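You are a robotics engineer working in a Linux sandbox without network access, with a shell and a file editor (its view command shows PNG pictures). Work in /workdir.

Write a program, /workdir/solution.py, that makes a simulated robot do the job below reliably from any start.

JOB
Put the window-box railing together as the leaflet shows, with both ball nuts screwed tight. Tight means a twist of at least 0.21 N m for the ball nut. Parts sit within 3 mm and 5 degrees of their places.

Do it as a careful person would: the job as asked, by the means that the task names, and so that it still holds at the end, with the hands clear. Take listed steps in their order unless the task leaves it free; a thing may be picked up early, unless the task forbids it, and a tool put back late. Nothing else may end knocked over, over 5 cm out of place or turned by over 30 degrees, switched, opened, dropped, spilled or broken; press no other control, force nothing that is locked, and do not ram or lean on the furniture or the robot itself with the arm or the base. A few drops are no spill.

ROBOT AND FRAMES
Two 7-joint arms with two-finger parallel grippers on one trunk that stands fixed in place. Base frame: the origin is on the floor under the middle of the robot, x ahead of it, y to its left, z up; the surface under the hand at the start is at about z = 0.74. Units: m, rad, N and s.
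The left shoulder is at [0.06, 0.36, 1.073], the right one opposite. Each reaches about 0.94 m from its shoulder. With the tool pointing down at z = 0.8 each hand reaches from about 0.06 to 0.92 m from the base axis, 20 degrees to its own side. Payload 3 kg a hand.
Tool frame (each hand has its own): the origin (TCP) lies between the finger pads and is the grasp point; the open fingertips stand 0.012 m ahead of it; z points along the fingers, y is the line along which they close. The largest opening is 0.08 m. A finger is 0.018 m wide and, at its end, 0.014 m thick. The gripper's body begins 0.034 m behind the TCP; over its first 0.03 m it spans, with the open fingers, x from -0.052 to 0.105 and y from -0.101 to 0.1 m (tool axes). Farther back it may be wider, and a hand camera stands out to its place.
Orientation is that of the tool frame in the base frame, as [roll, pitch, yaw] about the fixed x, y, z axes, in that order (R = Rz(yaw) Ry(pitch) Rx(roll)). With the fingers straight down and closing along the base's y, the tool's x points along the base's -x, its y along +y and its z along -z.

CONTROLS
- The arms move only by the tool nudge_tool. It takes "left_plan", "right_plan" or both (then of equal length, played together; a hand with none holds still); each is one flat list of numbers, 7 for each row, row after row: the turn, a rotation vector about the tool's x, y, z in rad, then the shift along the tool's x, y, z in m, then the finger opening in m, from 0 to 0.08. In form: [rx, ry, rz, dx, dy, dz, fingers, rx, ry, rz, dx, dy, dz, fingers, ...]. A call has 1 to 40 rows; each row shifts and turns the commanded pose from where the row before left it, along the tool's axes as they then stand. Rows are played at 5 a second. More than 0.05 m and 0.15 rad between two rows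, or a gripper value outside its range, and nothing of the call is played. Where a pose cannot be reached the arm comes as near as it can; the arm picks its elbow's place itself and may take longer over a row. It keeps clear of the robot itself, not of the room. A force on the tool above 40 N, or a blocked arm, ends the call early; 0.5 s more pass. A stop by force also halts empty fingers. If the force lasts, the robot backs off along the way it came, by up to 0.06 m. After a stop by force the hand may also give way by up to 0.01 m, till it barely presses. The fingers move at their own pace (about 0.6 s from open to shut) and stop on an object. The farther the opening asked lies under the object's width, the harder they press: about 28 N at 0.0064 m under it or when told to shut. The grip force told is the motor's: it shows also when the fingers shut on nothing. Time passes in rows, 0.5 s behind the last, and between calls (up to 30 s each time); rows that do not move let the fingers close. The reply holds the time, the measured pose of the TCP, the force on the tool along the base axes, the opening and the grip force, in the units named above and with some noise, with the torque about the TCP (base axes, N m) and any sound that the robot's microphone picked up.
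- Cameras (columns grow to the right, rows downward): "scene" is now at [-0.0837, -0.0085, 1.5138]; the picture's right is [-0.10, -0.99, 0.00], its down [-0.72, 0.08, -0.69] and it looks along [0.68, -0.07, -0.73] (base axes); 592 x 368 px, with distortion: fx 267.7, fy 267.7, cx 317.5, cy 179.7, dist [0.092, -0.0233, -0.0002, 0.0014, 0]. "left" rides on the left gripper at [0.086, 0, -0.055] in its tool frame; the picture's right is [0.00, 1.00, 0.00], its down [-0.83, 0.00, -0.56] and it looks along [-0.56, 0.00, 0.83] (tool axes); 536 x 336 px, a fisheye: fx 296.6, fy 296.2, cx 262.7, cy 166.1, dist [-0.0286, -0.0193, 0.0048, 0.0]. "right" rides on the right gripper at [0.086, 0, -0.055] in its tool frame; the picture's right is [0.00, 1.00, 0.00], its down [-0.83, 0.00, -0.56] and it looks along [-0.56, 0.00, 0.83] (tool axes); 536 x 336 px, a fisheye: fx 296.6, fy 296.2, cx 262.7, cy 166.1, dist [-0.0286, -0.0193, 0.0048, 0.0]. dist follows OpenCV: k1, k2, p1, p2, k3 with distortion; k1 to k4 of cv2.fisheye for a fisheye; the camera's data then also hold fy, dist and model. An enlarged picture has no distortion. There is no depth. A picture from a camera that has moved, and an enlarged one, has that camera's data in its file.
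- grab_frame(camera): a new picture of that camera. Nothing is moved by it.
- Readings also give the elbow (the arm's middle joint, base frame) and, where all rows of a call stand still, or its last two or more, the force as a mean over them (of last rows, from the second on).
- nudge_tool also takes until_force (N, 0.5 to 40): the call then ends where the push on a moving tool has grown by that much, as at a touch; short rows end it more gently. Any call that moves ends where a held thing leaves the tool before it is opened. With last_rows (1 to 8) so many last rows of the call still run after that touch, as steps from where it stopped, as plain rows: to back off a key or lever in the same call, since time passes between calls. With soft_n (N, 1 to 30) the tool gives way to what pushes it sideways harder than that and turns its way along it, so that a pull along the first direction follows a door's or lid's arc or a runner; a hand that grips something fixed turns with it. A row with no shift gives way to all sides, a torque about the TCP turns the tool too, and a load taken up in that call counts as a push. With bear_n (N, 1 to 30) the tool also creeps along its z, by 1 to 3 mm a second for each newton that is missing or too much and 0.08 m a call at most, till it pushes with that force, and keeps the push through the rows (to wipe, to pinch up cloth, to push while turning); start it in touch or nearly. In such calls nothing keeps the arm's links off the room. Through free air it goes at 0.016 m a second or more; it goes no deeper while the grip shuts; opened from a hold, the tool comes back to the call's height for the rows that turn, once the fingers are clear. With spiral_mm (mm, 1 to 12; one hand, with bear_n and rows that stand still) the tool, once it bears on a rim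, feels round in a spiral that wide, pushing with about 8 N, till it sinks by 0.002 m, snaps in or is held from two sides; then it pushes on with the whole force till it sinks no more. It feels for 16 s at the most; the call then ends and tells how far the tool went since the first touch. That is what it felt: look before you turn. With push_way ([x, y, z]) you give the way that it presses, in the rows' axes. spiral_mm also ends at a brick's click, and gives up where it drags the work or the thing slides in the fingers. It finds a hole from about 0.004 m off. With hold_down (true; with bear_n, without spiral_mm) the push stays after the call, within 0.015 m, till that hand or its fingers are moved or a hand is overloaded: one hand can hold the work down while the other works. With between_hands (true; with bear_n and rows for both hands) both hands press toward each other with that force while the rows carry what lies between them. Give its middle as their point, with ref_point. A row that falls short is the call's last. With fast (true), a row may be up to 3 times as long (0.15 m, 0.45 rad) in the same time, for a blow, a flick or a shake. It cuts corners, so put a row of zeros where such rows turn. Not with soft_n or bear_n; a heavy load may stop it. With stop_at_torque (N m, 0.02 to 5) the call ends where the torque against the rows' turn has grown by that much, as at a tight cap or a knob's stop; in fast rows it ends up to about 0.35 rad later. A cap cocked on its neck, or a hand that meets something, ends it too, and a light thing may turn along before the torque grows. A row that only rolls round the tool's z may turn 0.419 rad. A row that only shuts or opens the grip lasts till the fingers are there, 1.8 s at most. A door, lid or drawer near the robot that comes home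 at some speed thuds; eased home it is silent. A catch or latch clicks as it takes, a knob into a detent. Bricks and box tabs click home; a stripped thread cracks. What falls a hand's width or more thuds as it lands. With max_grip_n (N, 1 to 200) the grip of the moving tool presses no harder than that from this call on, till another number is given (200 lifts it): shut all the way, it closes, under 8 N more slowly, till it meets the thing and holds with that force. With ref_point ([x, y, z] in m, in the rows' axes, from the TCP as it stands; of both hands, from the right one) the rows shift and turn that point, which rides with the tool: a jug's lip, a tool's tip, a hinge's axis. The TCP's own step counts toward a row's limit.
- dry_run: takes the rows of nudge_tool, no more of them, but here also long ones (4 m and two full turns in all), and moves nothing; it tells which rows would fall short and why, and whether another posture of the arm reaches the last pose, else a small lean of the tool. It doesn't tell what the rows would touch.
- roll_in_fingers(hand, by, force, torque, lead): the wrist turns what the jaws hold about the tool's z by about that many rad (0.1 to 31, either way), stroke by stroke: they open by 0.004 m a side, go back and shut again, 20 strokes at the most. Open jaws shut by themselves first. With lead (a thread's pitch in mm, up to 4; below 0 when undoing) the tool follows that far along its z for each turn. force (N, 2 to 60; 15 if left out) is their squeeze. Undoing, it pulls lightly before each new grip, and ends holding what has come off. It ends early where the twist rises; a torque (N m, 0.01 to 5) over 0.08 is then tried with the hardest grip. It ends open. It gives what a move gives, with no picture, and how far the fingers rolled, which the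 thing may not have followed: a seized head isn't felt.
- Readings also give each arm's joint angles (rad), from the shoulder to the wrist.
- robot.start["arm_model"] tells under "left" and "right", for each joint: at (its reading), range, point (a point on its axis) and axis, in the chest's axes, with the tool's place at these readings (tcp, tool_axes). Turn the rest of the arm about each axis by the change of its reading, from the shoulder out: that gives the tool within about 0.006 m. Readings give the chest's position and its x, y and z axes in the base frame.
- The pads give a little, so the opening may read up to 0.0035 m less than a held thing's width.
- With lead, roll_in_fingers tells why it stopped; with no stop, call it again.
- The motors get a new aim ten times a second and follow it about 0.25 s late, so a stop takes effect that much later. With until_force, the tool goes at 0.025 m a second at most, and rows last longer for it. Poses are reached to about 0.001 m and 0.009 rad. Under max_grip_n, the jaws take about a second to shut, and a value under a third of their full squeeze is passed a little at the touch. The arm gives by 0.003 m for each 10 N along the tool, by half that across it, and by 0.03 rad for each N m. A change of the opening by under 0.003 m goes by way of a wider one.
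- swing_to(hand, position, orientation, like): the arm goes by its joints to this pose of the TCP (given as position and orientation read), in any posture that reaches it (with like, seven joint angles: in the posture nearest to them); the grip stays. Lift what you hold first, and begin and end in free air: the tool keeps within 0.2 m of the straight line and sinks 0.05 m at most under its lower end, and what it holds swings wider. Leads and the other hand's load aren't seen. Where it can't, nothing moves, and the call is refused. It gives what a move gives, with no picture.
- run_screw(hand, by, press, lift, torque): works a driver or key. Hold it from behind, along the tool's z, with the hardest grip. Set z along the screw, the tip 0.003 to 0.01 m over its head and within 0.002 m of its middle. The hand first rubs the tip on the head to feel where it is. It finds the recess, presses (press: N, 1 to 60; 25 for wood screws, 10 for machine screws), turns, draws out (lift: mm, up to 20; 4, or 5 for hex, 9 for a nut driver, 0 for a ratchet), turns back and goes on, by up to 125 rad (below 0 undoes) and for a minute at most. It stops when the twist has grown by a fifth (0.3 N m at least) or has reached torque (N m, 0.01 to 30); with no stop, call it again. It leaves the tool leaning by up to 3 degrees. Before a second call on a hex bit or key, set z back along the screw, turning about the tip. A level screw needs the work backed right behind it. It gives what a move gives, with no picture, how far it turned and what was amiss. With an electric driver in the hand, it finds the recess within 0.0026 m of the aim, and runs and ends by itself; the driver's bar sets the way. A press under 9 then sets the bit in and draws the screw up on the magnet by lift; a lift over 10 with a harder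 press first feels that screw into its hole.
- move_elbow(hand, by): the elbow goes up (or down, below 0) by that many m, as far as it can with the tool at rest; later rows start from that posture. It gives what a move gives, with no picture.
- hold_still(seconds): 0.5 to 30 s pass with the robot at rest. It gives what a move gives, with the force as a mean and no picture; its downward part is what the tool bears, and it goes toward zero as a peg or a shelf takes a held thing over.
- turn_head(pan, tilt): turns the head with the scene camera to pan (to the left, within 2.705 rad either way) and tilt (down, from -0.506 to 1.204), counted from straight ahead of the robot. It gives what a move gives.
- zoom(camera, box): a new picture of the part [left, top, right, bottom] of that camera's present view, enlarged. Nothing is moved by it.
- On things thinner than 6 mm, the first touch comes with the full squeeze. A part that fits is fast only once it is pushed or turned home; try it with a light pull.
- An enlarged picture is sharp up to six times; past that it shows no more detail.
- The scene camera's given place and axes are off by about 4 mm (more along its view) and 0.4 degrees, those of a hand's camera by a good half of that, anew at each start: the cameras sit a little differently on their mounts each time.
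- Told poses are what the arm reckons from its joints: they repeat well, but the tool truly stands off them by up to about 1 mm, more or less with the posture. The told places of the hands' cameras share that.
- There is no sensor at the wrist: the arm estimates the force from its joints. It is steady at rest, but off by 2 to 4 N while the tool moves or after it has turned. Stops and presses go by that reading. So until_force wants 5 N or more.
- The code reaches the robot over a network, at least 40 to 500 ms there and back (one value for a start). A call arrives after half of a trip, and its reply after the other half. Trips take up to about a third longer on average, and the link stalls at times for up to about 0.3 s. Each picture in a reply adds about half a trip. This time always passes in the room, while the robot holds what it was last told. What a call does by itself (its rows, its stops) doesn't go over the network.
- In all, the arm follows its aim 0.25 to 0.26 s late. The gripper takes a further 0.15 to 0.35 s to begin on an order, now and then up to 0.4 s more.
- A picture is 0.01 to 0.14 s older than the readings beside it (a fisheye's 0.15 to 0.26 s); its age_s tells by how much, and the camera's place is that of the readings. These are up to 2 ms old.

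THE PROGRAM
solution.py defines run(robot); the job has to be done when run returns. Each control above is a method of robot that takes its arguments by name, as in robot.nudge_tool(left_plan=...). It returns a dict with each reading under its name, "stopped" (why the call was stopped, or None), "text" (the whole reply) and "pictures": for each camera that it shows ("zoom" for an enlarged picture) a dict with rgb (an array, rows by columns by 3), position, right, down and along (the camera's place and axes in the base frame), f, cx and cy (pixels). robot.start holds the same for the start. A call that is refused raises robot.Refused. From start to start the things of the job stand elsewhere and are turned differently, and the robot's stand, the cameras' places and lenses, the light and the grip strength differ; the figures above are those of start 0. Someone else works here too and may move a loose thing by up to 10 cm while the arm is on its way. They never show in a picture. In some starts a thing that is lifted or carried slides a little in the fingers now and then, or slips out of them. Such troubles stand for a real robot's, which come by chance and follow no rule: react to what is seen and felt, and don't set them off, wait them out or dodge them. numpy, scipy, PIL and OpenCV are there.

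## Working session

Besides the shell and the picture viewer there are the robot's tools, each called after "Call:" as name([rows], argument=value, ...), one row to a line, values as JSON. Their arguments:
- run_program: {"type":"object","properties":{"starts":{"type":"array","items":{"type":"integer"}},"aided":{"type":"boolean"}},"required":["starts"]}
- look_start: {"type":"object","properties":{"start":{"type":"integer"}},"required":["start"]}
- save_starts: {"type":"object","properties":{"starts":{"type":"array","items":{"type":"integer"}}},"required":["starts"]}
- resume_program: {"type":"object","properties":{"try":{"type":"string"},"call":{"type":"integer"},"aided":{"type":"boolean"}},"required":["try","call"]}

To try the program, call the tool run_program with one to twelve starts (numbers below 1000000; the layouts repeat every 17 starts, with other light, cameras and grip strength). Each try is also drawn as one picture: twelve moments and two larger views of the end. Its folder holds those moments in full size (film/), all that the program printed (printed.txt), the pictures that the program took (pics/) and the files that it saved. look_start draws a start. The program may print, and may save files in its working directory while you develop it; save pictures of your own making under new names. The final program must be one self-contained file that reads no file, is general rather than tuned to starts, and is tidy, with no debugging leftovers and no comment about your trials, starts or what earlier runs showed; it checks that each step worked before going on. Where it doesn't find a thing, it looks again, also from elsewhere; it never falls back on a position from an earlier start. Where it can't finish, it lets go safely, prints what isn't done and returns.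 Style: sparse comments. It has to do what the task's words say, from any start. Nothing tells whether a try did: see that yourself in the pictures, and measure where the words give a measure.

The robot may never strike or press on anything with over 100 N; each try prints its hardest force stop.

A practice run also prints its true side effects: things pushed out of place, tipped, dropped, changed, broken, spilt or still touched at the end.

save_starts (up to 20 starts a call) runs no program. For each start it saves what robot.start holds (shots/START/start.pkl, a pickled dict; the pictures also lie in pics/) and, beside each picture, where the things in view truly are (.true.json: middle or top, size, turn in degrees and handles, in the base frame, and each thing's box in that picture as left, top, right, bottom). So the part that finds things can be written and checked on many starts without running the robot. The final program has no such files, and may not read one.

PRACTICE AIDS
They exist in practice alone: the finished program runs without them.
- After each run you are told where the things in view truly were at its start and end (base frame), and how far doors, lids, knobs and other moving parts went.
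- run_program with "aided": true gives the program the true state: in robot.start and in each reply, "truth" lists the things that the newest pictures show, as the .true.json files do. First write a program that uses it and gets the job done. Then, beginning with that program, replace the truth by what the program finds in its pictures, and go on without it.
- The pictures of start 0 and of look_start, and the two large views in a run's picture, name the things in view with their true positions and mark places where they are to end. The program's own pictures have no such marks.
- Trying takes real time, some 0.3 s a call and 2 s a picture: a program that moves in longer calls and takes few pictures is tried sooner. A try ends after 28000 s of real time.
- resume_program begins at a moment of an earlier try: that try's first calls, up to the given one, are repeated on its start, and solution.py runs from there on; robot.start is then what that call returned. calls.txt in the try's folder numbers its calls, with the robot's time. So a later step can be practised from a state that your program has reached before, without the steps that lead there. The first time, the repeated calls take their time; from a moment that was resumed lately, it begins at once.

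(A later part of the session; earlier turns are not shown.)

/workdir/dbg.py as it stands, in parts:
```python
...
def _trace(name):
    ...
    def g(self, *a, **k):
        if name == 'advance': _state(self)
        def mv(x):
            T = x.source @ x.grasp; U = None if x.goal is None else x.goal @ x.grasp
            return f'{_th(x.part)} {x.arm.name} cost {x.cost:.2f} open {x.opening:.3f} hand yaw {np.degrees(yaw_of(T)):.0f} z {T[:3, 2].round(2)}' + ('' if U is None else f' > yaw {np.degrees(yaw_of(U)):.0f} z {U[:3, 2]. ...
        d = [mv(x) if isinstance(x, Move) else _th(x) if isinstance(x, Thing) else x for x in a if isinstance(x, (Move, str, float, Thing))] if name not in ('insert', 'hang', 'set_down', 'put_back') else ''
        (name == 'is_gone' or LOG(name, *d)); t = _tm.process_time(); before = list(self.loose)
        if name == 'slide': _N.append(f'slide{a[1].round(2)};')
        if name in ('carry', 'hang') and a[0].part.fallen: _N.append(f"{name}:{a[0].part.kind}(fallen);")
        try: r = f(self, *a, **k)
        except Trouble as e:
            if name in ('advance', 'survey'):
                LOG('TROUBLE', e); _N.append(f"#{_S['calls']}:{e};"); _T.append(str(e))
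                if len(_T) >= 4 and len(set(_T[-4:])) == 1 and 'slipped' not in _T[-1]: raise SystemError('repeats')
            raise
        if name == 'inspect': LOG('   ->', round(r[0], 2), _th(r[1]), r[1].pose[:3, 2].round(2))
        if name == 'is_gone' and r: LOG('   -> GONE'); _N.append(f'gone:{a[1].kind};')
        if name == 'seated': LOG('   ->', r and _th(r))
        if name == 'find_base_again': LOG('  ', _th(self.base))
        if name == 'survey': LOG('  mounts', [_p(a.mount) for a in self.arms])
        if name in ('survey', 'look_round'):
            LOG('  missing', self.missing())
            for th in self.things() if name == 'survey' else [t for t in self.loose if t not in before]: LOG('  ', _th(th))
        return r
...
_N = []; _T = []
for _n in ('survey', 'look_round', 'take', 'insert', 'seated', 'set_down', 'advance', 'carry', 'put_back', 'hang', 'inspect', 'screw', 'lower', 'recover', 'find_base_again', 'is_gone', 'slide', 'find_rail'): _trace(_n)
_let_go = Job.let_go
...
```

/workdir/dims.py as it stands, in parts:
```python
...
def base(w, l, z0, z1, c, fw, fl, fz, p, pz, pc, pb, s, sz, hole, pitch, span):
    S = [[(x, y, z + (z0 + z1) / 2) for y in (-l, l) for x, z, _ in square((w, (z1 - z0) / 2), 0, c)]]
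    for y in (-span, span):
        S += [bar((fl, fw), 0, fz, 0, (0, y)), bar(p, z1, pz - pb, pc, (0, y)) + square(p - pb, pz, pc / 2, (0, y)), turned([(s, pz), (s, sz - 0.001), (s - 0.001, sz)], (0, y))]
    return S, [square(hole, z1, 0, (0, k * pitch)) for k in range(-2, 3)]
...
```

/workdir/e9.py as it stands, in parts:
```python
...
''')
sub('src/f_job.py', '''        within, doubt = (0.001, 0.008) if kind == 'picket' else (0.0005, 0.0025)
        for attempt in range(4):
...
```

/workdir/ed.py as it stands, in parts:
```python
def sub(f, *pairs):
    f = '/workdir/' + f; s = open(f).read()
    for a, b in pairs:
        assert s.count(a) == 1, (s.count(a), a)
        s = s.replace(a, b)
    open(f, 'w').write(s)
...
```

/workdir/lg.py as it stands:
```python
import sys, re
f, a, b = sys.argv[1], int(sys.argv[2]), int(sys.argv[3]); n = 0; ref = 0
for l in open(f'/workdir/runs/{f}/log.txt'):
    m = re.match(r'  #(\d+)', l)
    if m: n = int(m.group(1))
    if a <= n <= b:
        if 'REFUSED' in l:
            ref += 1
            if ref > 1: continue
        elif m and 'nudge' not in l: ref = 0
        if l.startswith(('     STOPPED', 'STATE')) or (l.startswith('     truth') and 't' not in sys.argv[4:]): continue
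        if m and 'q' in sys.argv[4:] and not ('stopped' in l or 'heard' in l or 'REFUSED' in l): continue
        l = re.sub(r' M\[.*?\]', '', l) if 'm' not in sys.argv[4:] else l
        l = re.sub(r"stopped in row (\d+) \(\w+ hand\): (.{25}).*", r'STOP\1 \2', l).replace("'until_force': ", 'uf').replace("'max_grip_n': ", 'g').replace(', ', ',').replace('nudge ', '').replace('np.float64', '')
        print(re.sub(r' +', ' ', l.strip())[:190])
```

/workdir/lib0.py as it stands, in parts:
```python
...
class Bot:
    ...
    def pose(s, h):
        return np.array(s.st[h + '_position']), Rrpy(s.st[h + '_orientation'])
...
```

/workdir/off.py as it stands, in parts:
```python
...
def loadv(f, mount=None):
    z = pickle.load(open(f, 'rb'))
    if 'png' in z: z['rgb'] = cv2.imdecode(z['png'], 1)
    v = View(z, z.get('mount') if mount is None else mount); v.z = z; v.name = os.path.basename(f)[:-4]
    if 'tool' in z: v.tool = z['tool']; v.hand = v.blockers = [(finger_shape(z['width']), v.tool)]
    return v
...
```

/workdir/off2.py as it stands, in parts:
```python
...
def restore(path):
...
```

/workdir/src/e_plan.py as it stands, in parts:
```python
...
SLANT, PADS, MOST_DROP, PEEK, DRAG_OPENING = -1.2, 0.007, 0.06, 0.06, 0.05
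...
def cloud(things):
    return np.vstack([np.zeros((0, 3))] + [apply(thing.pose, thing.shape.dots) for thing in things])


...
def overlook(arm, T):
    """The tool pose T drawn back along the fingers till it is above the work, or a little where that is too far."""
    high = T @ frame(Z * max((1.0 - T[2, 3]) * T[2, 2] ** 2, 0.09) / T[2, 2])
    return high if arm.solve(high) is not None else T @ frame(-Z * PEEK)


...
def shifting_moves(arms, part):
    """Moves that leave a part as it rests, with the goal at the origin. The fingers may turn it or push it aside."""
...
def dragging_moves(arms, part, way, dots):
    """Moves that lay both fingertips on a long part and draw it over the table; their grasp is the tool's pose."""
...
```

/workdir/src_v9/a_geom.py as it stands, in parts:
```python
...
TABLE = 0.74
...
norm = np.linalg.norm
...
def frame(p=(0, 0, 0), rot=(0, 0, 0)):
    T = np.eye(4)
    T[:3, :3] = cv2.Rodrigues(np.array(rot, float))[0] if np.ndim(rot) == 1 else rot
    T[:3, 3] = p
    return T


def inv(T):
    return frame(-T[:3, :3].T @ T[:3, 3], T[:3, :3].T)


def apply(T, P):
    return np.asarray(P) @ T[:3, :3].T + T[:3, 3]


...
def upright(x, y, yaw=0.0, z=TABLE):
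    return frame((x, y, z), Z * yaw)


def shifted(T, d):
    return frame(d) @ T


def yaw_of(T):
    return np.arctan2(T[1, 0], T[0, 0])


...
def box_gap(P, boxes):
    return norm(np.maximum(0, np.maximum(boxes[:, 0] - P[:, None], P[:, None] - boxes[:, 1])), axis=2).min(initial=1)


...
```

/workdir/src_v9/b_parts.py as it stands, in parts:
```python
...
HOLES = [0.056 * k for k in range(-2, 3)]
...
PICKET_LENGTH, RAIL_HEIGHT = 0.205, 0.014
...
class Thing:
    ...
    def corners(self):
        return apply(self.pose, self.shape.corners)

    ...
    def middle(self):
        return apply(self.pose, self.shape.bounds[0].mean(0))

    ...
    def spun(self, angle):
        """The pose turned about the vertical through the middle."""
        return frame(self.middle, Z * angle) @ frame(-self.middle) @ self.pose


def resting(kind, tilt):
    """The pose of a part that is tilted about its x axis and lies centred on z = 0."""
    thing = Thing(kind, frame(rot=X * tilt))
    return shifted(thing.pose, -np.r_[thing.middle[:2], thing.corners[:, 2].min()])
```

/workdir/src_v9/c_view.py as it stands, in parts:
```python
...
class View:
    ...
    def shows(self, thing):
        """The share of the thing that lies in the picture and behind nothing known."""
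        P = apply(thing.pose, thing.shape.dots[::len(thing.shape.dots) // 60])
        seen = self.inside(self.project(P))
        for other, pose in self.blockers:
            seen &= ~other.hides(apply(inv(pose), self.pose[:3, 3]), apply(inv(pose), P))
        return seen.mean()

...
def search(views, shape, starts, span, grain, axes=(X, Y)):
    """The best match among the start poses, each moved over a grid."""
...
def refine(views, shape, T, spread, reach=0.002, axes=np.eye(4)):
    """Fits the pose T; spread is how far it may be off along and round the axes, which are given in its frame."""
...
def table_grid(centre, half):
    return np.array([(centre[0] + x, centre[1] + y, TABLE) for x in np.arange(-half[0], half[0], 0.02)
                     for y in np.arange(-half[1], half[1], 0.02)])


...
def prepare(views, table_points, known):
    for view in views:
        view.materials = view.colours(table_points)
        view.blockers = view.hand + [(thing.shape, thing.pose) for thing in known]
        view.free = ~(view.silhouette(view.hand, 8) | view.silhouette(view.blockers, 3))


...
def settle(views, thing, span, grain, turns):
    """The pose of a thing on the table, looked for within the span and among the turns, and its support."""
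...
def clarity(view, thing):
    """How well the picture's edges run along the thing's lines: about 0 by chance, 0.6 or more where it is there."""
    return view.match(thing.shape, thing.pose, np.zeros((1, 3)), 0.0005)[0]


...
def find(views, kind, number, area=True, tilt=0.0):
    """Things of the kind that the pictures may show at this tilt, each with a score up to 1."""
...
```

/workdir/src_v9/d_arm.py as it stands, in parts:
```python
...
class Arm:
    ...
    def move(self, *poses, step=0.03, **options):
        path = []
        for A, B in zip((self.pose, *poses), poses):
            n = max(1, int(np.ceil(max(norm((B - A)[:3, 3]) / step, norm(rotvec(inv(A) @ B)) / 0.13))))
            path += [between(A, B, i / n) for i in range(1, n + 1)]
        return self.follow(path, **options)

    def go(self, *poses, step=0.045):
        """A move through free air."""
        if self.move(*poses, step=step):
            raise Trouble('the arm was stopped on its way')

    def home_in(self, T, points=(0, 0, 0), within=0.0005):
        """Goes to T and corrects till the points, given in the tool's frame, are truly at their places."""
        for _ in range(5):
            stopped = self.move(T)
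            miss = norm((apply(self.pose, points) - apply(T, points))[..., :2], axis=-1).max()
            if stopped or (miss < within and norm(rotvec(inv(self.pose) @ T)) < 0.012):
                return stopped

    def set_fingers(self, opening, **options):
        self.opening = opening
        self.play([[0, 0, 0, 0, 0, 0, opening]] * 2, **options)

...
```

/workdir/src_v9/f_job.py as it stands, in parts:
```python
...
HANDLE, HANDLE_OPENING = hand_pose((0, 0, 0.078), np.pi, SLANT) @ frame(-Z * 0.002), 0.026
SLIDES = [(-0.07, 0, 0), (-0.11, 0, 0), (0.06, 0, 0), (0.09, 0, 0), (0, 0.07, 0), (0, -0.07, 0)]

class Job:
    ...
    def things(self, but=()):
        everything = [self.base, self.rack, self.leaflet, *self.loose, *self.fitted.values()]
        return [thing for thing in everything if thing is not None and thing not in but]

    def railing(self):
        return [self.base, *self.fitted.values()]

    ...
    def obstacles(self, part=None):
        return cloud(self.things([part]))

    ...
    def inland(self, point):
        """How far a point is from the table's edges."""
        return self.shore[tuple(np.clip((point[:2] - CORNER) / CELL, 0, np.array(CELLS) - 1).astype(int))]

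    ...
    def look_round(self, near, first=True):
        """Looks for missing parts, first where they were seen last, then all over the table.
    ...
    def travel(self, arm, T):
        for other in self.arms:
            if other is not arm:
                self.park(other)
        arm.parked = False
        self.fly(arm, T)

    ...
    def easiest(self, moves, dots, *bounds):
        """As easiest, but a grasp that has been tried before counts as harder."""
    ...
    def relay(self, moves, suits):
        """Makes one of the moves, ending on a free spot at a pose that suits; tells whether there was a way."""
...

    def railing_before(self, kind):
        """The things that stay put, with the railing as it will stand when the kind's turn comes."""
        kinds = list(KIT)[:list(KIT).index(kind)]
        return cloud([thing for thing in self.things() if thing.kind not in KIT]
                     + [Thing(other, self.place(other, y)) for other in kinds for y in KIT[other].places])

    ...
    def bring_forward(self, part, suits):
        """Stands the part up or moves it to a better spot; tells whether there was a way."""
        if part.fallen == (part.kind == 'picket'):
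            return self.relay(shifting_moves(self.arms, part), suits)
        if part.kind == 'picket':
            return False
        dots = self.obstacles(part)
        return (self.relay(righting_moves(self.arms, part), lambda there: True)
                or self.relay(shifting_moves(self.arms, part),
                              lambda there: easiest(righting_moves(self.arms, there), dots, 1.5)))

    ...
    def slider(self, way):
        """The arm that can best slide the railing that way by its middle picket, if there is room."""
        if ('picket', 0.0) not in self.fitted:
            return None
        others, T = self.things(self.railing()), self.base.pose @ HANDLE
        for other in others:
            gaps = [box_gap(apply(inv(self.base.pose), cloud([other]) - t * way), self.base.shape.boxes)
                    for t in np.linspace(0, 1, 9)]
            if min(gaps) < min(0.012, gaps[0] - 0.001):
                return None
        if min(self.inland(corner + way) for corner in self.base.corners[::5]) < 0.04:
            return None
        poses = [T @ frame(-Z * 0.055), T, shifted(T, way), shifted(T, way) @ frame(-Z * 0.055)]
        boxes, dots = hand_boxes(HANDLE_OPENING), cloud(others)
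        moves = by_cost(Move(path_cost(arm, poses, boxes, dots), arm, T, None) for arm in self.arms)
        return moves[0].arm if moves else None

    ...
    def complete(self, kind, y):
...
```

```bash
cd /workdir && cat > e12.py <<'EOF'
from ed import *
sub('src/f_job.py',
('''SLIDES = [''', '''DRAGS = [r * np.array([np.cos(a), np.sin(a), 0]) for r in (0.04, 0.06, 0.08, 0.1) for a in np.arange(8) * np.pi / 4]
SLIDES = ['''),
('''    def railing_before(self, kind):''', '''    def can_shift(self, things, way):
        """Whether the first of the things, with the others on it, can go that way over the table and meet nothing."""
        for other in self.things(things):
            gaps = [box_gap(apply(inv(things[0].pose), cloud([other]) - t * way), things[0].shape.boxes)
                    for t in np.linspace(0, 1, 9)]
            if min(gaps) < min(0.012, gaps[0] - 0.001):
                return False
        return min(self.inland(corner + way) for corner in things[0].corners[::5]) > 0.04

    def drag(self, part):
        """Draws a picket or the rail out to where the fingers can close on it; tells whether there was a way."""
        if part.shape.size < 0.1 or part.corners[:, 2].max() > TABLE + 0.025:
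            return False
        dots = self.obstacles(part)
        high = dots[dots[:, 2] > TABLE + 0.03]
        ways = sorted((way for way in DRAGS if self.can_shift([part], way)),
                      key=lambda way: 0.1 * norm(way) - min(0.135, norm(high - part.middle - way, axis=1).min()))
        for way in ways[:3]:
            moves = dragging_moves(self.arms, part, way, dots)
            if moves and easiest(shifting_moves(self.arms, Thing(part.kind, shifted(part.pose, way))), dots):
                self.draw(moves[0].arm, moves[0].grasp, way)
                self.loose.remove(part)
                self.look_round(part.middle + way)
                return True
        return False

    def draw(self, arm, T, way):
        arm.opening = DRAG_OPENING
        self.travel(arm, overlook(arm, T))
        arm.set_fingers(DRAG_OPENING)
        arm.home_in(T @ frame(-Z * 0.025), within=0.001)
        arm.move(shifted(T, Z * 0.008), shifted(T, -Z * 0.008), step=0.004, until_force=7)
        arm.move(shifted(arm.pose, -Z * 0.003), shifted(arm.pose, way - Z * 0.003), step=0.005)
        arm.go(shifted(arm.pose, Z * 0.03), step=0.01)

    def railing_before(self, kind):'''),
('''            return self.relay(shifting_moves(self.arms, part), suits)
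''', '''            return self.relay(shifting_moves(self.arms, part), suits) or self.drag(part)
'''),
('''        if ('picket', 0.0) not in self.fitted:
            return None
        others, T = self.things(self.railing()), self.base.pose @ HANDLE
        for other in others:
            gaps = [box_gap(apply(inv(self.base.pose), cloud([other]) - t * way), self.base.shape.boxes)
                    for t in np.linspace(0, 1, 9)]
            if min(gaps) < min(0.012, gaps[0] - 0.001):
                return None
        if min(self.inland(corner + way) for corner in self.base.corners[::5]) < 0.04:
            return None
''', '''        if ('picket', 0.0) not in self.fitted or not self.can_shift(self.railing(), way):
            return None
        others, T = self.things(self.railing()), self.base.pose @ HANDLE
'''))
sub('dbg.py', ("'slide', 'find_rail')", "'slide', 'find_rail', 'draw')"),
("        if name == 'slide': _N.append(f'slide{a[1].round(2)};')\n", "        if name == 'slide': _N.append(f'slide{a[1].round(2)};')\n        if name == 'draw': _N.append(f'draw{a[2].round(2)};')\n"))
EOF
python3 e12.py && cat > t57.py <<'EOF'
from off2 import *
job = restore(sys.argv[1])
for t in job.things(): print(t.kind, (t.middle - job.base.pose[:3, 3]).round(3), round(np.degrees(t.tilt)))
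part = [p for p in job.loose if p.kind == 'picket' and p.fallen][0]
job.draw = lambda arm, T, way: print('DRAW', arm.name, T[:3, 3].round(3), T[:3, 2].round(2), way.round(3))
job.look_round = lambda near: None
t0 = time.time(); print(job.drag(part), time.time() - t0)
EOF
python3 t57.py runs/041_start70/s0302.state | tail -3; python3 t57.py runs/041_start70/s0247.state | tail -2; ls runs/027_start20/*.state; cat > exp16.py <<'EOF'

_assemble = Job.assemble
def _short(self):
    for y in HOLES: self.complete('picket', y)
Job.assemble = _short
EOF
python3 mk.py runs/041_start70/s0302.state exp16.py
```

```text
picket [-0.001  0.056  0.11 ] 1
DRAW right [ 0.532 -0.017  0.76 ] [ 0.3  -0.   -0.96] [-0.071  0.071  0.   ]
True 1.2228918075561523
picket [-0.001  0.056  0.11 ] 1
False 22.520068645477295
runs/027_start20/s0064.state
runs/027_start20/s0088.state
runs/027_start20/s0114.state
runs/027_start20/s0131.state
runs/027_start20/s0148.state
runs/027_start20/s0169.state
runs/027_start20/s0185.state
runs/027_start20/s0204.state
runs/027_start20/s0224.state
runs/027_start20/s0242.state
runs/027_start20/s0257.state
runs/027_start20/s0273.state
runs/027_start20/s0289.state
runs/027_start20/s0295.state
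runs/027_start20/s0300.state
runs/027_start20/s0305.state
runs/027_start20/s0327.state
runs/027_start20/s0352.state
runs/027_start20/s0383.state
runs/027_start20/s0407.state
runs/027_start20/s0424.state
runs/027_start20/s0445.state
runs/027_start20/s0484.state
runs/027_start20/s0515.state
runs/027_start20/s0537.state
runs/027_start20/s0558.state
runs/027_start20/s0579.state
```

Call:
resume_program(try="041_start70", call=302, aided=true)

```text
start 70: the program ran to its end; ended at 731 s after 35 calls; force stops 0; side effects: none; picture: runs/042_start70/film.png
truly, at the start (base frame, m): picket middle [0.466, 0.303, 0.848], turned -102.0 degrees; small collar middle [0.441, -0.334, 0.748], turned 84.0 degrees; finial middle [0.463, -0.428, 0.768], turned 167.0 degrees; picket middle [0.517, 0.292, 0.848], turned -102.0 degrees; small collar middle [0.52, -0.408, 0.748], turned -165.0 degrees; finial middle [0.373, -0.1, 0.768], turned 31.0 degrees; picket middle [0.568, 0.28, 0.848], turned -102.0 degrees; small collar middle [0.652, -0.305, 0.748], turned -62.0 degrees; finial middle [0.699, -0.492, 0.768], turned -32.0 degrees; picket middle [0.619, 0.269, 0.848], turned -102.0 degrees; small collar middle [0.743, -0.377, 0.748], turned 31.0 degrees; finial middle [0.815, -0.086, 0.768], turned 24.0 degrees; picket middle [0.67, 0.258, 0.848], turned -102.0 degrees; small collar middle [0.371, -0.271, 0.748], turned -96.0 degrees; finial middle [0.42, -0.271, 0.768], turned 178.0 degrees; top rail middle [0.451, -0.012, 0.747], turned -91.0 degrees
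truly, at the end (base frame, m): picket middle [0.59, -0.162, 0.851], turned -90.0 degrees; small collar middle [0.441, -0.334, 0.748], turned 84.0 degrees; finial middle [0.463, -0.428, 0.768], turned 167.0 degrees; picket middle [0.59, 0.062, 0.851], turned -90.0 degrees; small collar middle [0.52, -0.408, 0.748], turned -165.0 degrees; finial middle [0.373, -0.1, 0.768], turned 31.0 degrees; picket middle [0.589, 0.006, 0.852], turned 0.0 degrees; small collar middle [0.394, 0.115, 0.748], turned -45.0 degrees; finial middle [0.699, -0.492, 0.768], turned -32.0 degrees; picket middle [0.59, -0.106, 0.851], turned -90.0 degrees; small collar middle [0.743, -0.377, 0.748], turned 31.0 degrees; finial middle [0.695, -0.06, 0.768], turned -30.0 degrees; picket middle [0.59, -0.05, 0.851], turned -90.0 degrees; small collar middle [0.371, -0.271, 0.748], turned -96.0 degrees; finial middle [0.42, -0.271, 0.768], turned 178.0 degrees; top rail middle [0.544, 0.43, 0.747], turned 0.0 degrees
Not done: 5 x picket collar not fitted; 1 x rail not fitted; 2 x ball nut not fitted; 5 x finial not fitted
draw[-0.07  0.07  0.  ]; hang:picket(fallen); calls 337 pictures 74 sim 730.9 real 77 cpu 15 rss 353
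```

```bash
cd /workdir && python3 lg.py 042_start70 300 340 t | cut -c1-200
```

```text
#303 669.4 swing l p[0.2993,0.6199,1.1499] w0.0408 F[1.7,0.9,-1.5] q[0.0,2.5,0.0,1.3,-0.2]
#304 671.4 swing r p[0.5148,-0.4041,1.0762] w0.0469 F[-1.1,1.6,-7.4] q[0.0,2.4,-0.2,0.9,0.4]
#305 673.4 swing r p[0.4639,-0.0163,0.9788] w0.0469 F[-1.7,2.1,-5.1] q[0.1,2.4,-0.4,0.6,1.0]
#306 674.4 r 2 p[0.4639,-0.0165,0.9786] w0.0496 F[-1.2,2.3,-5.3] q[0.1,2.4,-0.4,0.6,1.0]
#307 676.4 r 7 p[0.5244,-0.0159,0.7847] w0.0496 F[-2.1,1.5,-5.7] q[-0.1,2.2,-0.6,0.2,1.2]
#308 678.5 r 10 {uf7} p[0.5319,-0.0177,0.7665] w0.0496 F[1.2,-0.1,0.9] q[-0.1,2.2,-0.6,0.2,1.3] ["STOP8 the force on the tool cha
#309 683.2 r 21 p[0.4596,0.0518,0.7664] w0.0493 F[0.5,-4.7,8.3] q[-0.2,2.2,-0.6,0.2,1.4]
#310 684.6 r 4 p[0.4594,0.0522,0.7946] w0.0496 F[0.5,0.7,0.0] q[-0.1,2.2,-0.6,0.2,1.4]
look_round
#311 686.9 swing r p[0.4108,0.0544,1.0701] w0.0496 F[-0.3,-0.2,0.8] q[0.0,1.9,0.2,1.3,0.7]
inspect picket [0.465 0.047 0.7455] yaw 2 tilt 90
truth []
truth []
-> 0.66 picket [0.4652 0.0468 0.7455] yaw 2 tilt 90 [ 0.03 -1. 0.01]
missing {}
picket [0.4652 0.0468 0.7455] yaw 2 tilt 90
advance picket 0.112
take picket [0.4652 0.0468 0.7455] yaw 2 tilt 90 right cost 0.45 open 0.032 hand yaw -88 z [ 0. 0. -1.]
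#316 696.7 swing r p[0.4632,0.13,1.0001] w0.0496 F[2.2,-1.1,4.4] q[0.0,1.8,-0.0,1.0,-0.7]
truth [('picket',[0.462,0.047,0.746],2.0,90)]
fit v071_aim aim picket d[-3.3,-0.0,-0.1,0.0,0.4,0.0] s 0.98 like 0.95 cl 0.93
#319 700.0 r 7 p[0.4594,0.1303,0.8043] w0.032 F[1.6,-1.1,3.5] q[0.0,1.9,0.0,0.6,-0.7]
#320 702.6 r 3 {uf8} p[0.4589,0.13,0.7537] w0.032 F[-0.3,-0.2,1.1] q[0.0,1.8,-0.0,0.6,-0.7]
#321 705.2 r 2 {g8} p[0.4589,0.13,0.7537] w0.0119 F[-0.8,-0.1,0.9] q[0.0,1.8,-0.0,0.6,-0.7]
#322 708.7 r 15 p[0.4589,0.1296,0.9781] w0.0119 F[0.2,-0.4,-3.3] q[0.0,1.8,-0.0,1.0,-0.7]
hang
#323 710.2 r 2 {g5} p[0.459,0.1296,0.9784] w0.0119 F[-0.1,-0.7,-3.9] q[0.0,1.8,-0.0,1.0,-0.7]
#324 711.7 r 2 {g200} p[0.4588,0.1297,0.9787] w0.0119 F[0.1,-0.6,-3.8] q[0.0,1.8,-0.0,1.0,-0.7]
truth [('picket',[0.459,0.125,0.884],2.0,173)]
fit v072_hang measure picket d[0.2,-0.3,-0.8,21.2,-2.0,0.2] s 0.72 like 0.80 cl 0.69
fit v072_hang measure picket d[0.2,0.1,0.6,11.2,0.8,-0.2] s 0.97 like 0.72 cl 0.74
insert
#327 717.8 r 19 p[0.5786,0.0615,1.0115] w0.0119 F[-1.0,2.5,-4.5] q[-0.3,1.8,0.0,0.9,0.7]
truth [('picket',[0.588,0.062,0.917],-90.0,179)]
fit v073_sight measure picket d[-0.0,1.5,0.5,4.6,0.0,-0.4] s 0.93 like 0.74 cl 0.78
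fit v073_sight measure picket d[-0.2,1.6,2.0,56.4,-0.1,0.8] s 0.67 like 0.76 cl 0.77
fit v073_sight sight base d[-1.0,0.3,-0.0,-0.0,0.0,1.8] s 0.81 cl 0.69
#330 720.1 r 1 p[0.5786,0.0631,0.9964] w0.0119 F[-1.8,1.4,-5.3] q[-0.3,1.8,0.0,0.9,0.7]
#331 722.7 r 10 {uf10} p[0.5789,0.0623,0.947] w0.0119 F[-0.6,-0.4,-0.5] q[-0.3,1.8,0.0,0.8,0.7]
#332 724.0 r 2 {g200} p[0.5791,0.0621,0.9462] w0.0228 F[-0.3,-0.3,1.0] q[-0.3,1.8,0.0,0.8,0.7]
#333 725.0 r 2 p[0.5709,0.0616,1.0016] w0.0228 F[0.2,1.0,-0.3] q[-0.3,1.8,0.0,0.9,0.7]
seated picket 0.112
truth [('picket',[0.59,0.062,0.851],-90.0,180)]
fit v074_seated seated picket d[0.1,-0.3,-0.9,-1.9,-1.7,-4.6] s 0.96 like 0.75 cl 0.82
-> picket [0.5897 0.0622 0.8506] yaw -0 tilt 0
#336 728.7 swing r p[0.5769,-0.3965,1.1102] w0.0228 F[-0.8,0.6,-1.7] q[-0.2,2.1,-0.0,1.1,0.2]
#337 730.9 swing r p[0.2994,-0.6199,1.1502] w0.0228 F[1.5,1.0,-2.0] q[0.0,2.5,0.0,1.3,-0.2]
```

```bash
cd /workdir && python3 lg.py 041_start70 196 224 | cut -c1-200; grep -l "inspect picket \[" runs/*/log.txt | tr '\n' ' '; grep -h -A3 "^inspect picket \[" runs/*/log.txt | grep -e "->" | awk '{print $2, $0}' | cut -c1-120 | sort | uniq | wc -l
```

```text
#196 397.6 l 4 p[0.5172,0.2923,0.9858] w0.0119 F[-1.8,-0.1,-4.3] q[-0.1,2.5,-0.0,0.8,-0.1]
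insert
#197 401.7 l 17 p[0.5413,0.0343,1.0003] w0.0 F[-2.4,-1.6,-1.1] q[0.2,2.0,-0.0,0.9,0.6] ['STOP16 the held thing left the t
TROUBLE a picket slipped out of the fingers
recover
#198 403.2 l 2 {g200} p[0.5409,0.0351,1.0012] w0.0496 F[-2.6,-0.4,-0.9] q[0.2,2.0,-0.0,0.9,0.6]
look_round
#199 404.7 swing l p[0.496,0.0338,1.0702] w0.0496 F[-1.6,-0.9,-2.1] q[0.0,1.9,0.2,1.4,0.5]
inspect picket [ 0.5227 -0.0196 0.746 ] yaw -0 tilt 90
-> 0.67 picket [ 0.5234 -0.0193 0.7433] yaw -0 tilt 90 [-0.01 -1. 0. ]
#204 412.1 swing l p[0.4965,0.1348,1.0703] w0.0496 F[-1.5,-1.9,-0.3] q[-0.0,2.0,0.1,1.4,0.4]
missing {}
picket [ 0.5234 -0.0193 0.7433] yaw -0 tilt 90
picket [0.5712 0.284 0.8485] yaw -12 tilt 0
advance picket 0.056
take picket [0.5712 0.284 0.8485] yaw -12 tilt 0 left cost 0.07 open 0.032 hand yaw 168 z [ 0. -0. -1.] > yaw -180 z [ 0. 0. -1.] at [0.59 0.006 0.786]
#207 416.6 swing l p[0.5708,0.2842,1.026] w0.0496 F[-0.6,-2.8,-0.5] q[-0.2,2.2,-0.0,0.9,-0.1]
fit v042_aim aim picket d[-0.3,-0.7,-0.0,2.9,-7.0,5.0] s 0.18 like 0.49 cl 0.05
TROUBLE a picket is not where it was
recover
look_round
#210 419.3 swing l p[0.5255,0.2831,1.0698] w0.0496 F[-1.2,-0.2,-0.2] q[-0.2,2.1,0.0,1.4,0.1]
#213 424.7 swing l p[0.525,0.3836,1.0704] w0.0496 F[-1.0,-0.7,-1.6] q[-0.0,2.1,-0.0,1.4,-0.0]
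#216 429.5 swing l p[0.5244,0.183,1.0701] w0.0496 F[-1.8,0.1,-1.1] q[0.1,2.0,0.1,1.4,0.3]
inspect picket [0.5171 0.0036 0.7784] yaw 3 tilt 109
-> 0.51 picket [0.517 0.0037 0.7781] yaw 3 tilt 109 [ 0.05 -0.94 -0.33]
missing {}
picket [0.5679 0.2805 0.8485] yaw -12 tilt 0
picket [0.517 0.0037 0.7781] yaw 3 tilt 109
advance picket 0.056
take picket [0.5679 0.2805 0.8485] yaw -12 tilt 0 left cost 0.08 open 0.032 hand yaw 78 z [ 0. -0. -1.] > yaw -180 z [ 0. 0. -1.] at [0.59 0.006 0.786]
#221 438.7 swing l p[0.5678,0.2807,1.0256] w0.0496 F[-1.1,-0.7,-0.6] q[0.0,2.3,0.0,0.9,-1.6]
fit v048_aim aim picket d[-0.2,-1.8,-0.0,-10.1,2.6,0.9] s 0.95 like 0.73 cl 0.83
#224 441.5 l 2 p[0.567,0.2811,0.9861] w0.0316 F[0.4,-1.0,0.9] q[0.0,2.3,0.0,0.8,-1.6]
runs/020_start0/log.txt runs/022_start4/log.txt runs/025_start4/log.txt runs/027_start20/log.txt runs/027_start25/log.txt runs/027_start28/log.txt runs/041_start70/log.txt runs/042_start70/log.txt 20
```

```bash
cd /workdir && for f in $(grep -l "inspect picket \[" runs/0[2-4]*/log.txt); do echo $f; grep -A6 "^inspect picket \[" $f | grep -e "-> .* picket \[" | cut -c1-110 | head -8; done
```

```text
runs/020_start0/log.txt
   -> 0.53 picket [1.003  0.359  0.7659] yaw -87 tilt 110 [-0.94 -0.04 -0.35]
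   -> 0.51 picket [ 0.9056 -0.1522  0.7506] yaw 3 tilt 95 [ 0.05 -1.   -0.08]
   -> 0.51 picket [ 0.9046 -0.1547  0.7523] yaw -0 tilt 89 [-0.   -1.    0.02]
   -> 0.49 picket [ 0.9043 -0.1854  0.7531] yaw 178 tilt 93 [ 0.03  1.   -0.05]
   -> 0.53 picket [ 0.9044 -0.1542  0.7526] yaw -0 tilt 89 [-0.01 -1.    0.02]
   -> 0.55 picket [ 0.9053 -0.154   0.751 ] yaw -0 tilt 90 [-0.   -1.    0.01]
   -> 0.55 picket [0.9988 0.3586 0.8135] yaw -89 tilt 60 [-0.87 -0.04  0.49]
   -> 0.63 picket [1.0166 0.3592 0.7911] yaw -87 tilt 62 [-0.88 -0.04  0.47]
runs/022_start4/log.txt
   -> 0.78 picket [0.7162 0.2163 0.7751] yaw -109 tilt 73 [-0.9   0.33  0.29]
   -> 0.79 picket [0.7155 0.2165 0.7746] yaw 71 tilt 108 [ 0.89 -0.33 -0.31]
   -> 0.76 picket [0.7148 0.2163 0.7767] yaw 71 tilt 109 [ 0.89 -0.33 -0.32]
   -> 0.8 picket [0.7155 0.2165 0.7742] yaw 71 tilt 108 [ 0.89 -0.33 -0.31]
runs/025_start4/log.txt
   -> 0.81 picket [0.7134 0.2175 0.7763] yaw 72 tilt 107 [ 0.9  -0.33 -0.3 ]
   -> 0.75 picket [0.798  0.1823 0.743 ] yaw 73 tilt 89 [ 0.96 -0.29  0.01]
   -> 0.75 picket [0.7972 0.2304 0.7413] yaw -46 tilt 90 [-0.72 -0.7  -0.01]
runs/027_start20/log.txt
   -> 0.71 picket [0.5394 0.0234 0.7433] yaw -4 tilt 89 [-0.07 -1.    0.02]
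   -> 0.6 picket [0.5384 0.0237 0.7458] yaw -4 tilt 89 [-0.07 -1.    0.02]
   -> 0.64 picket [0.5385 0.0238 0.7453] yaw -4 tilt 89 [-0.07 -1.    0.02]
   -> 0.61 picket [0.5385 0.0238 0.7454] yaw -4 tilt 89 [-0.07 -1.    0.02]
runs/027_start25/log.txt
   -> 0.6 picket [1.085  0.2606 0.7469] yaw -0 tilt 90 [-0. -1.  0.]
runs/027_start28/log.txt
   -> 0.81 picket [0.5628 0.1384 0.7879] yaw -86 tilt 117 [-0.89 -0.06 -0.46]
   -> 0.88 picket [0.6498 0.1398 0.7843] yaw -81 tilt 68 [-0.92 -0.14  0.37]
runs/041_start70/log.txt
   -> 0.67 picket [ 0.5234 -0.0193  0.7433] yaw -0 tilt 90 [-0.01 -1.    0.  ]
   -> 0.51 picket [0.517  0.0037 0.7781] yaw 3 tilt 109 [ 0.05 -0.94 -0.33]
   -> 0.72 picket [ 0.5239 -0.0184  0.741 ] yaw -0 tilt 90 [-0.01 -1.    0.  ]
   -> 0.42 picket [ 0.5265 -0.0181  0.7456] yaw 1 tilt 90 [ 0.02 -1.    0.  ]
   -> 0.38 picket [ 0.5262 -0.0181  0.7461] yaw 1 tilt 89 [ 0.02 -1.    0.01]
   -> 0.61 picket [ 0.5265 -0.0167  0.7397] yaw -0 tilt 90 [-0.   -1.    0.01]
   -> 0.66 picket [ 0.5274 -0.0185  0.744 ] yaw 1 tilt 90 [ 0.02 -1.    0.01]
   -> 0.66 picket [ 0.5273 -0.0187  0.7442] yaw 1 tilt 89 [ 0.02 -1.    0.01]
runs/042_start70/log.txt
   -> 0.66 picket [0.4652 0.0468 0.7455] yaw 2 tilt 90 [ 0.03 -1.    0.01]
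```

```bash
cd /workdir && cat > t58.py <<'EOF'
from off import *
np.set_printoptions(suppress=True, linewidth=200)
def th(t): return f'{np.round(t.middle, 4)} yaw {np.degrees(yaw_of(t.pose)):.0f} tilt {np.degrees(t.tilt):.0f}'
def get(run, nums):
    vs = [loadv(glob.glob(f'runs/{run}/v{n:03d}_*.pkl')[0]) for n in nums]
    things = [Thing(k, p) for k, p in vs[-1].z['things']]
    base = things[0]
    prepare(vs, table_grid(base.pose[:2, 3], (0.21, 0.5)), things)
    return vs
CASES = [('041_start70', [38], [39, 40]), ('041_start70', [43, 44, 45], [46, 47]), ('041_start70', [52], [53, 54]), ('041_start70', [56], [58, 59]), ('041_start70', [56, 60], [61, 62]),
         ('041_start70', [56, 60, 63], [64, 65]), ('041_start70', [68], [69, 70]), ('042_start70', [68], [69, 70])]
if __name__ == '__main__':
  for run, wide, ends in CASES:
    vs = get(run, wide + ends); W, E = vs[:len(wide)], vs[len(wide):]
    print(run, wide)
    for score, t in find(W, 'picket', 3, True, np.pi / 2):
        if score < 0.3: continue
        print('   found', round(score, 2), th(t), 'shows', round(W[-1].shows(t), 2))
        pose, s = refine(vs, t.shape, t.pose, (0.003, 0.002, 0.004, 0.02, 0.02, 0), 0.005, frame(Z * PICKET_LENGTH / 2))
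        print('      free', round(s, 2), th(Thing('picket', pose)), [round(clarity(v, Thing('picket', pose)), 2) for v in vs])
        flat = Thing('picket', upright(*t.middle[:2], yaw_of(t.pose)) @ resting('picket', np.pi / 2))
        flat.pose = search(vs, flat.shape, [flat.spun(a) for a in np.arange(-0.06, 0.061, 0.02)], 0.036, 0.003)
        flat.pose, s = settle(vs, flat, 0.006, 0.001, (-0.01, 0, 0.01))
        print('      flat', round(s, 2), th(flat), [round(clarity(v, flat), 2) for v in vs])
EOF
ls runs/042_start70/*.pkl; python3 t58.py
```

```text
runs/042_start70/v068_survey_view.pkl
runs/042_start70/v069_inspect.pkl
runs/042_start70/v070_inspect.pkl
runs/042_start70/v071_aim.pkl
runs/042_start70/v072_hang.pkl
runs/042_start70/v073_sight.pkl
runs/042_start70/v074_seated.pkl
041_start70 [38]
   found 0.51 [ 0.5227 -0.0196  0.746 ] yaw -0 tilt 90 shows 1.0
      free 0.67 [ 0.5234 -0.0193  0.7433] yaw -0 tilt 90 [np.float64(0.8), np.float64(0.79), np.float64(0.84)]
      flat 0.56 [ 0.5253 -0.0198  0.746 ] yaw -0 tilt 90 [np.float64(0.87), np.float64(0.7), np.float64(0.56)]
   found 0.51 [ 0.5227 -0.0196  0.7461] yaw -1 tilt 90 shows 1.0
      free 0.67 [ 0.5234 -0.0193  0.7434] yaw -0 tilt 90 [np.float64(0.8), np.float64(0.79), np.float64(0.84)]
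      flat 0.56 [ 0.5253 -0.0198  0.746 ] yaw -0 tilt 90 [np.float64(0.87), np.float64(0.7), np.float64(0.56)]
   found 0.51 [ 0.5227 -0.0197  0.7463] yaw -1 tilt 90 shows 1.0
      free 0.67 [ 0.5234 -0.0193  0.7436] yaw -1 tilt 90 [np.float64(0.8), np.float64(0.79), np.float64(0.84)]
      flat 0.56 [ 0.5253 -0.0198  0.746 ] yaw -0 tilt 90 [np.float64(0.87), np.float64(0.7), np.float64(0.56)]
041_start70 [43, 44, 45]
   found 0.53 [0.5171 0.0036 0.7784] yaw 3 tilt 109 shows 0.69
      free 0.51 [0.517  0.0037 0.7781] yaw 3 tilt 109 [np.float64(0.0), np.float64(0.0), np.float64(0.63), np.float64(0.5), np.float64(0.54)]
      flat 0.59 [ 0.5249 -0.0143  0.746 ] yaw -1 tilt 90 [np.float64(0.77), np.float64(0.0), np.float64(0.87), np.float64(0.76), np.float64(0.82)]
   found 0.46 [0.5191 0.0209 0.7742] yaw 2 tilt 110 shows 0.81
      free 0.4 [0.5198 0.0192 0.7722] yaw 2 tilt 109 [np.float64(0.77), np.float64(0.0), np.float64(0.75), np.float64(0.44), np.float64(0.57)]
      flat 0.74 [ 0.5227 -0.0194  0.746 ] yaw -0 tilt 90 [np.float64(0.85), np.float64(0.0), np.float64(0.8), np.float64(0.72), np.float64(0.83)]
   found 0.38 [0.5164 0.0426 0.7876] yaw 4 tilt 119 shows 1.0
      free 0.44 [0.5158 0.0429 0.7863] yaw 5 tilt 119 [np.float64(0.47), np.float64(0.0), np.float64(0.52), np.float64(0.32), np.float64(0.54)]
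      flat 0.39 [0.5236 0.0379 0.746 ] yaw 1 tilt 90 [np.float64(0.36), np.float64(0.0), np.float64(0.63), np.float64(0.42), np.float64(0.69)]
041_start70 [52]
   found 0.59 [ 0.5229 -0.0198  0.7445] yaw -0 tilt 90 shows 0.98
      free 0.72 [ 0.5239 -0.0184  0.741 ] yaw -0 tilt 90 [np.float64(0.75), np.float64(0.8), np.float64(0.8)]
      flat 0.66 [ 0.5224 -0.0195  0.746 ] yaw -0 tilt 90 [np.float64(0.73), np.float64(0.75), np.float64(0.75)]
   found 0.58 [ 0.523  -0.02    0.7441] yaw -0 tilt 90 shows 0.98
      free 0.72 [ 0.5239 -0.0185  0.7412] yaw -0 tilt 90 [np.float64(0.74), np.float64(0.8), np.float64(0.79)]
      flat 0.66 [ 0.5224 -0.0195  0.746 ] yaw -0 tilt 90 [np.float64(0.73), np.float64(0.75), np.float64(0.75)]
   found 0.37 [ 0.5244 -0.0191  0.7447] yaw 1 tilt 90 shows 1.0
      free 0.4 [ 0.5248 -0.0191  0.7439] yaw 1 tilt 90 [np.float64(0.72), np.float64(0.7), np.float64(0.47)]
      flat 0.66 [ 0.5224 -0.0195  0.746 ] yaw -0 tilt 90 [np.float64(0.73), np.float64(0.75), np.float64(0.75)]
041_start70 [56]
   found 0.39 [ 0.5268 -0.0181  0.7451] yaw 1 tilt 90 shows 1.0
      free 0.42 [ 0.5265 -0.0181  0.7456] yaw 1 tilt 90 [np.float64(0.67), np.float64(0.66), np.float64(0.41)]
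      flat 0.65 [ 0.5245 -0.0185  0.746 ] yaw -0 tilt 90 [np.float64(0.73), np.float64(0.76), np.float64(0.75)]
   found 0.38 [ 0.5267 -0.0181  0.7451] yaw 1 tilt 90 shows 1.0
      free 0.42 [ 0.5265 -0.0181  0.7455] yaw 1 tilt 90 [np.float64(0.67), np.float64(0.66), np.float64(0.41)]
      flat 0.65 [ 0.5245 -0.0185  0.746 ] yaw -0 tilt 90 [np.float64(0.73), np.float64(0.76), np.float64(0.75)]
   found 0.37 [ 0.5268 -0.0184  0.7438] yaw -1 tilt 90 shows 1.0
      free 0.4 [ 0.5271 -0.0181  0.7427] yaw -1 tilt 90 [np.float64(0.65), np.float64(0.26), np.float64(0.75)]
      flat 0.65 [ 0.5245 -0.0185  0.746 ] yaw -0 tilt 90 [np.float64(0.73), np.float64(0.76), np.float64(0.75)]
041_start70 [56, 60]
   found 0.37 [ 0.5262 -0.0183  0.7461] yaw 1 tilt 89 shows 1.0
      free 0.38 [ 0.5262 -0.0181  0.7461] yaw 1 tilt 89 [np.float64(0.67), np.float64(0.66), np.float64(0.66), np.float64(0.38)]
      flat 0.6 [ 0.5245 -0.0184  0.746 ] yaw -0 tilt 90 [np.float64(0.74), np.float64(0.75), np.float64(0.79), np.float64(0.82)]
   found 0.37 [ 0.5266 -0.0185  0.7449] yaw 1 tilt 89 shows 1.0
      free 0.39 [ 0.5263 -0.0181  0.7456] yaw 1 tilt 89 [np.float64(0.68), np.float64(0.67), np.float64(0.66), np.float64(0.38)]
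      flat 0.6 [ 0.5245 -0.0184  0.746 ] yaw -0 tilt 90 [np.float64(0.74), np.float64(0.75), np.float64(0.79), np.float64(0.82)]
   found 0.37 [ 0.5262 -0.0183  0.7461] yaw 1 tilt 89 shows 1.0
      free 0.38 [ 0.5262 -0.0181  0.7461] yaw 1 tilt 89 [np.float64(0.67), np.float64(0.66), np.float64(0.66), np.float64(0.38)]
      flat 0.6 [ 0.5245 -0.0184  0.746 ] yaw -0 tilt 90 [np.float64(0.74), np.float64(0.75), np.float64(0.79), np.float64(0.82)]
041_start70 [56, 60, 63]
   found 0.38 [ 0.5272 -0.018   0.744 ] yaw 1 tilt 90 shows 0.58
      free 0.41 [ 0.527  -0.0178  0.7443] yaw 1 tilt 90 [np.float64(0.66), np.float64(0.64), np.float64(0.67), np.float64(0.6), np.float64(0.36)]
      flat 0.63 [ 0.5246 -0.0184  0.746 ] yaw -0 tilt 90 [np.float64(0.74), np.float64(0.75), np.float64(0.73), np.float64(0.74), np.float64(0.73)]
   found 0.38 [ 0.5267 -0.0183  0.7455] yaw 1 tilt 90 shows 0.56
      free 0.41 [ 0.5267 -0.0182  0.7454] yaw 1 tilt 90 [np.float64(0.66), np.float64(0.64), np.float64(0.67), np.float64(0.6), np.float64(0.36)]
      flat 0.63 [ 0.5246 -0.0184  0.746 ] yaw -0 tilt 90 [np.float64(0.74), np.float64(0.75), np.float64(0.73), np.float64(0.74), np.float64(0.73)]
   found 0.37 [ 0.5274 -0.0183  0.7405] yaw -1 tilt 90 shows 0.62
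      free 0.61 [ 0.5265 -0.0167  0.7397] yaw -0 tilt 90 [np.float64(0.74), np.float64(0.73), np.float64(0.74), np.float64(0.68), np.float64(0.79)]
      flat 0.63 [ 0.5246 -0.0184  0.746 ] yaw -0 tilt 90 [np.float64(0.74), np.float64(0.75), np.float64(0.73), np.float64(0.74), np.float64(0.73)]
041_start70 [68]
   found 0.52 [ 0.527  -0.0189  0.7451] yaw 1 tilt 90 shows 1.0
      free 0.66 [ 0.5274 -0.0185  0.744 ] yaw 1 tilt 90 [np.float64(0.76), np.float64(0.79), np.float64(0.76)]
      flat 0.66 [ 0.5268 -0.0191  0.746 ] yaw 1 tilt 90 [np.float64(0.76), np.float64(0.77), np.float64(0.79)]
   found 0.52 [ 0.527  -0.0188  0.7451] yaw 1 tilt 90 shows 1.0
      free 0.66 [ 0.5273 -0.0185  0.7442] yaw 1 tilt 89 [np.float64(0.76), np.float64(0.79), np.float64(0.77)]
      flat 0.66 [ 0.5268 -0.0191  0.746 ] yaw 1 tilt 90 [np.float64(0.76), np.float64(0.77), np.float64(0.79)]
   found 0.52 [ 0.527  -0.0188  0.7451] yaw 1 tilt 90 shows 1.0
      free 0.66 [ 0.5273 -0.0185  0.7441] yaw 1 tilt 89 [np.float64(0.76), np.float64(0.79), np.float64(0.77)]
      flat 0.66 [ 0.5268 -0.0191  0.746 ] yaw 1 tilt 90 [np.float64(0.76), np.float64(0.77), np.float64(0.79)]
042_start70 [68]
   found 0.74 [0.465  0.047  0.7455] yaw 2 tilt 90 shows 1.0
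      free 0.66 [0.4652 0.0468 0.7455] yaw 2 tilt 90 [np.float64(0.66), np.float64(0.38), np.float64(0.38)]
      flat 0.61 [0.4618 0.0466 0.746 ] yaw 2 tilt 90 [np.float64(0.76), np.float64(0.79), np.float64(0.82)]
   found 0.71 [0.4626 0.0465 0.7435] yaw 2 tilt 90 shows 1.0
      free 0.73 [0.4627 0.0471 0.7428] yaw 2 tilt 90 [np.float64(0.76), np.float64(0.8), np.float64(0.76)]
      flat 0.6 [0.4618 0.0466 0.746 ] yaw 2 tilt 90 [np.float64(0.76), np.float64(0.79), np.float64(0.82)]
   found 0.71 [0.4626 0.0466 0.7438] yaw 2 tilt 90 shows 1.0
      free 0.72 [0.4626 0.047  0.7432] yaw 2 tilt 90 [np.float64(0.76), np.float64(0.8), np.float64(0.76)]
      flat 0.61 [0.4618 0.0466 0.746 ] yaw 2 tilt 90 [np.float64(0.76), np.float64(0.79), np.float64(0.82)]
```

```bash
cd /workdir && for r in 020_start0 022_start4 025_start4 027_start20 027_start25 027_start28; do echo $r; ls runs/$r/*.pkl | sed 's/.*\/v//; s/.pkl//' | grep -B3 inspect | tr '\n' ' '; echo; done; df -h /workdir | tail -1
```

```text
020_start0
032_survey_view 033_survey_view 034_survey_view 035_inspect 036_inspect -- 039_survey_view 040_survey_view 041_survey_view 042_inspect 043_inspect -- 045_survey_view 046_survey_view 047_survey_view 048_inspect 049_inspect 050_inspect 051_inspect 052_survey_view 053_inspect 054_inspect 055_survey_view 056_inspect 057_inspect 058_aim 059_survey_view 060_inspect 061_inspect 062_survey_view 063_survey_view 064_survey_view 065_inspect 066_inspect -- 069_survey_view 070_survey_view 071_survey_view 072_inspect 073_inspect 074_inspect 075_inspect 076_inspect 077_inspect -- 080_survey_view 081_survey_view 082_survey_view 083_inspect 084_inspect -- 086_survey_view 087_survey_view 088_survey_view 089_inspect 090_inspect 091_survey_view 092_inspect 093_inspect 094_inspect 095_inspect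 096_survey_view 097_inspect 098_inspect 099_survey_view 100_inspect 101_inspect 102_survey_view 103_survey_view 104_inspect 105_inspect 106_survey_view 107_inspect 108_inspect 109_survey_view 110_inspect 111_inspect 112_inspect 113_inspect 114_survey_view 115_aim 116_survey_view 117_inspect 118_inspect 119_survey_view 120_aim 121_survey_view 122_inspect 123_inspect 124_survey_view 125_aim 126_survey_view 127_inspect 128_inspect 129_survey_view 130_aim 131_survey_view 132_inspect 133_inspect -- 137_survey_view 138_survey_view 139_survey_view 140_inspect 141_inspect -- 151_survey_view 152_survey_view 153_survey_view 154_inspect 155_inspect 156_survey_view 157_survey_view 158_inspect 159_inspect 160_survey_view 161_inspect 162_inspect 163_aim 164_survey_view 165_inspect 166_inspect 167_inspect 168_inspect -- 174_survey_view 175_survey_view 176_survey_view 177_inspect 178_inspect -- 181_survey_view 182_survey_view 183_survey_view 184_inspect 185_inspect -- 187_survey_view 188_survey_view 189_survey_view 190_inspect 191_inspect 192_inspect 193_inspect 194_survey_view 195_inspect 196_inspect 197_inspect 198_inspect 199_survey_view 200_inspect 201_inspect 202_survey_view 203_inspect 204_inspect 205_inspect 206_inspect 207_survey_view 208_survey_view 209_inspect 210_inspect 211_inspect 212_inspect 213_survey_view 214_inspect 215_inspect 216_survey_view 217_inspect 218_inspect 219_inspect 220_inspect 221_survey_view 222_aim 223_survey_view 224_inspect 225_inspect 226_inspect 227_inspect 228_survey_view 229_survey_view 230_survey_view 231_inspect 232_inspect 233_inspect 234_inspect -- 237_survey_view 238_survey_view 239_survey_view 240_inspect 241_inspect -- 243_survey_view 244_survey_view 245_survey_view 246_inspect 247_inspect 248_inspect 249_inspect 250_survey_view 251_inspect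 252_inspect 253_inspect 254_inspect 255_survey_view 256_inspect 257_inspect 258_aim 259_survey_view 260_inspect 261_inspect 
022_start4
046_seated 047_survey_view 048_survey_view 049_inspect 050_inspect 051_survey_view 052_survey_view 053_inspect 054_inspect 055_survey_view 056_inspect 057_inspect 058_survey_view 059_survey_view 060_inspect 061_inspect 
025_start4
051_aim 052_survey_view 053_survey_view 054_inspect 055_inspect 056_aim 057_survey_view 058_inspect 059_inspect 060_aim 061_survey_view 062_inspect 063_inspect 
027_start20
036_seated 037_aim 038_survey_view 039_inspect 040_inspect 041_inspect -- 047_aim 048_aim 049_survey_view 050_inspect 051_inspect 052_survey_view 053_inspect 054_inspect 055_survey_view 056_inspect 057_inspect 
027_start25
022_seated 023_aim 024_survey_view 025_inspect -- 028_seated 029_aim 030_survey_view 031_inspect 032_aim 033_aim 034_survey_view 035_inspect 036_aim 037_survey_view 038_inspect -- 041_seated 042_aim 043_survey_view 044_inspect 045_inspect -- 100_seated 101_aim 102_survey_view 103_inspect -- 105_sight 106_seated 107_survey_view 108_inspect 109_survey_view 110_inspect 111_survey_view 112_inspect 
027_start28
019_get_bearings 020_aim 021_survey_view 022_inspect -- 025_seated 026_aim 027_survey_view 028_inspect -- 054_seated 055_aim 056_survey_view 057_inspect 058_inspect 059_aim 060_hang 061_survey_view 062_inspect 063_inspect -- 076_seated 077_aim 078_survey_view 079_inspect -- 082_seated 083_aim 084_survey_view 085_inspect 086_aim 087_survey_view 088_inspect 089_aim 090_survey_view 091_inspect -- 102_seated 103_aim 104_survey_view 105_inspect -- 110_seated 111_aim 112_survey_view 113_inspect -- 125_seated 126_aim 127_survey_view 128_inspect 129_aim 130_survey_view 131_inspect 132_aim 133_survey_view 134_inspect 
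/dev/vda        252G  6.9G   75G   9% /
```

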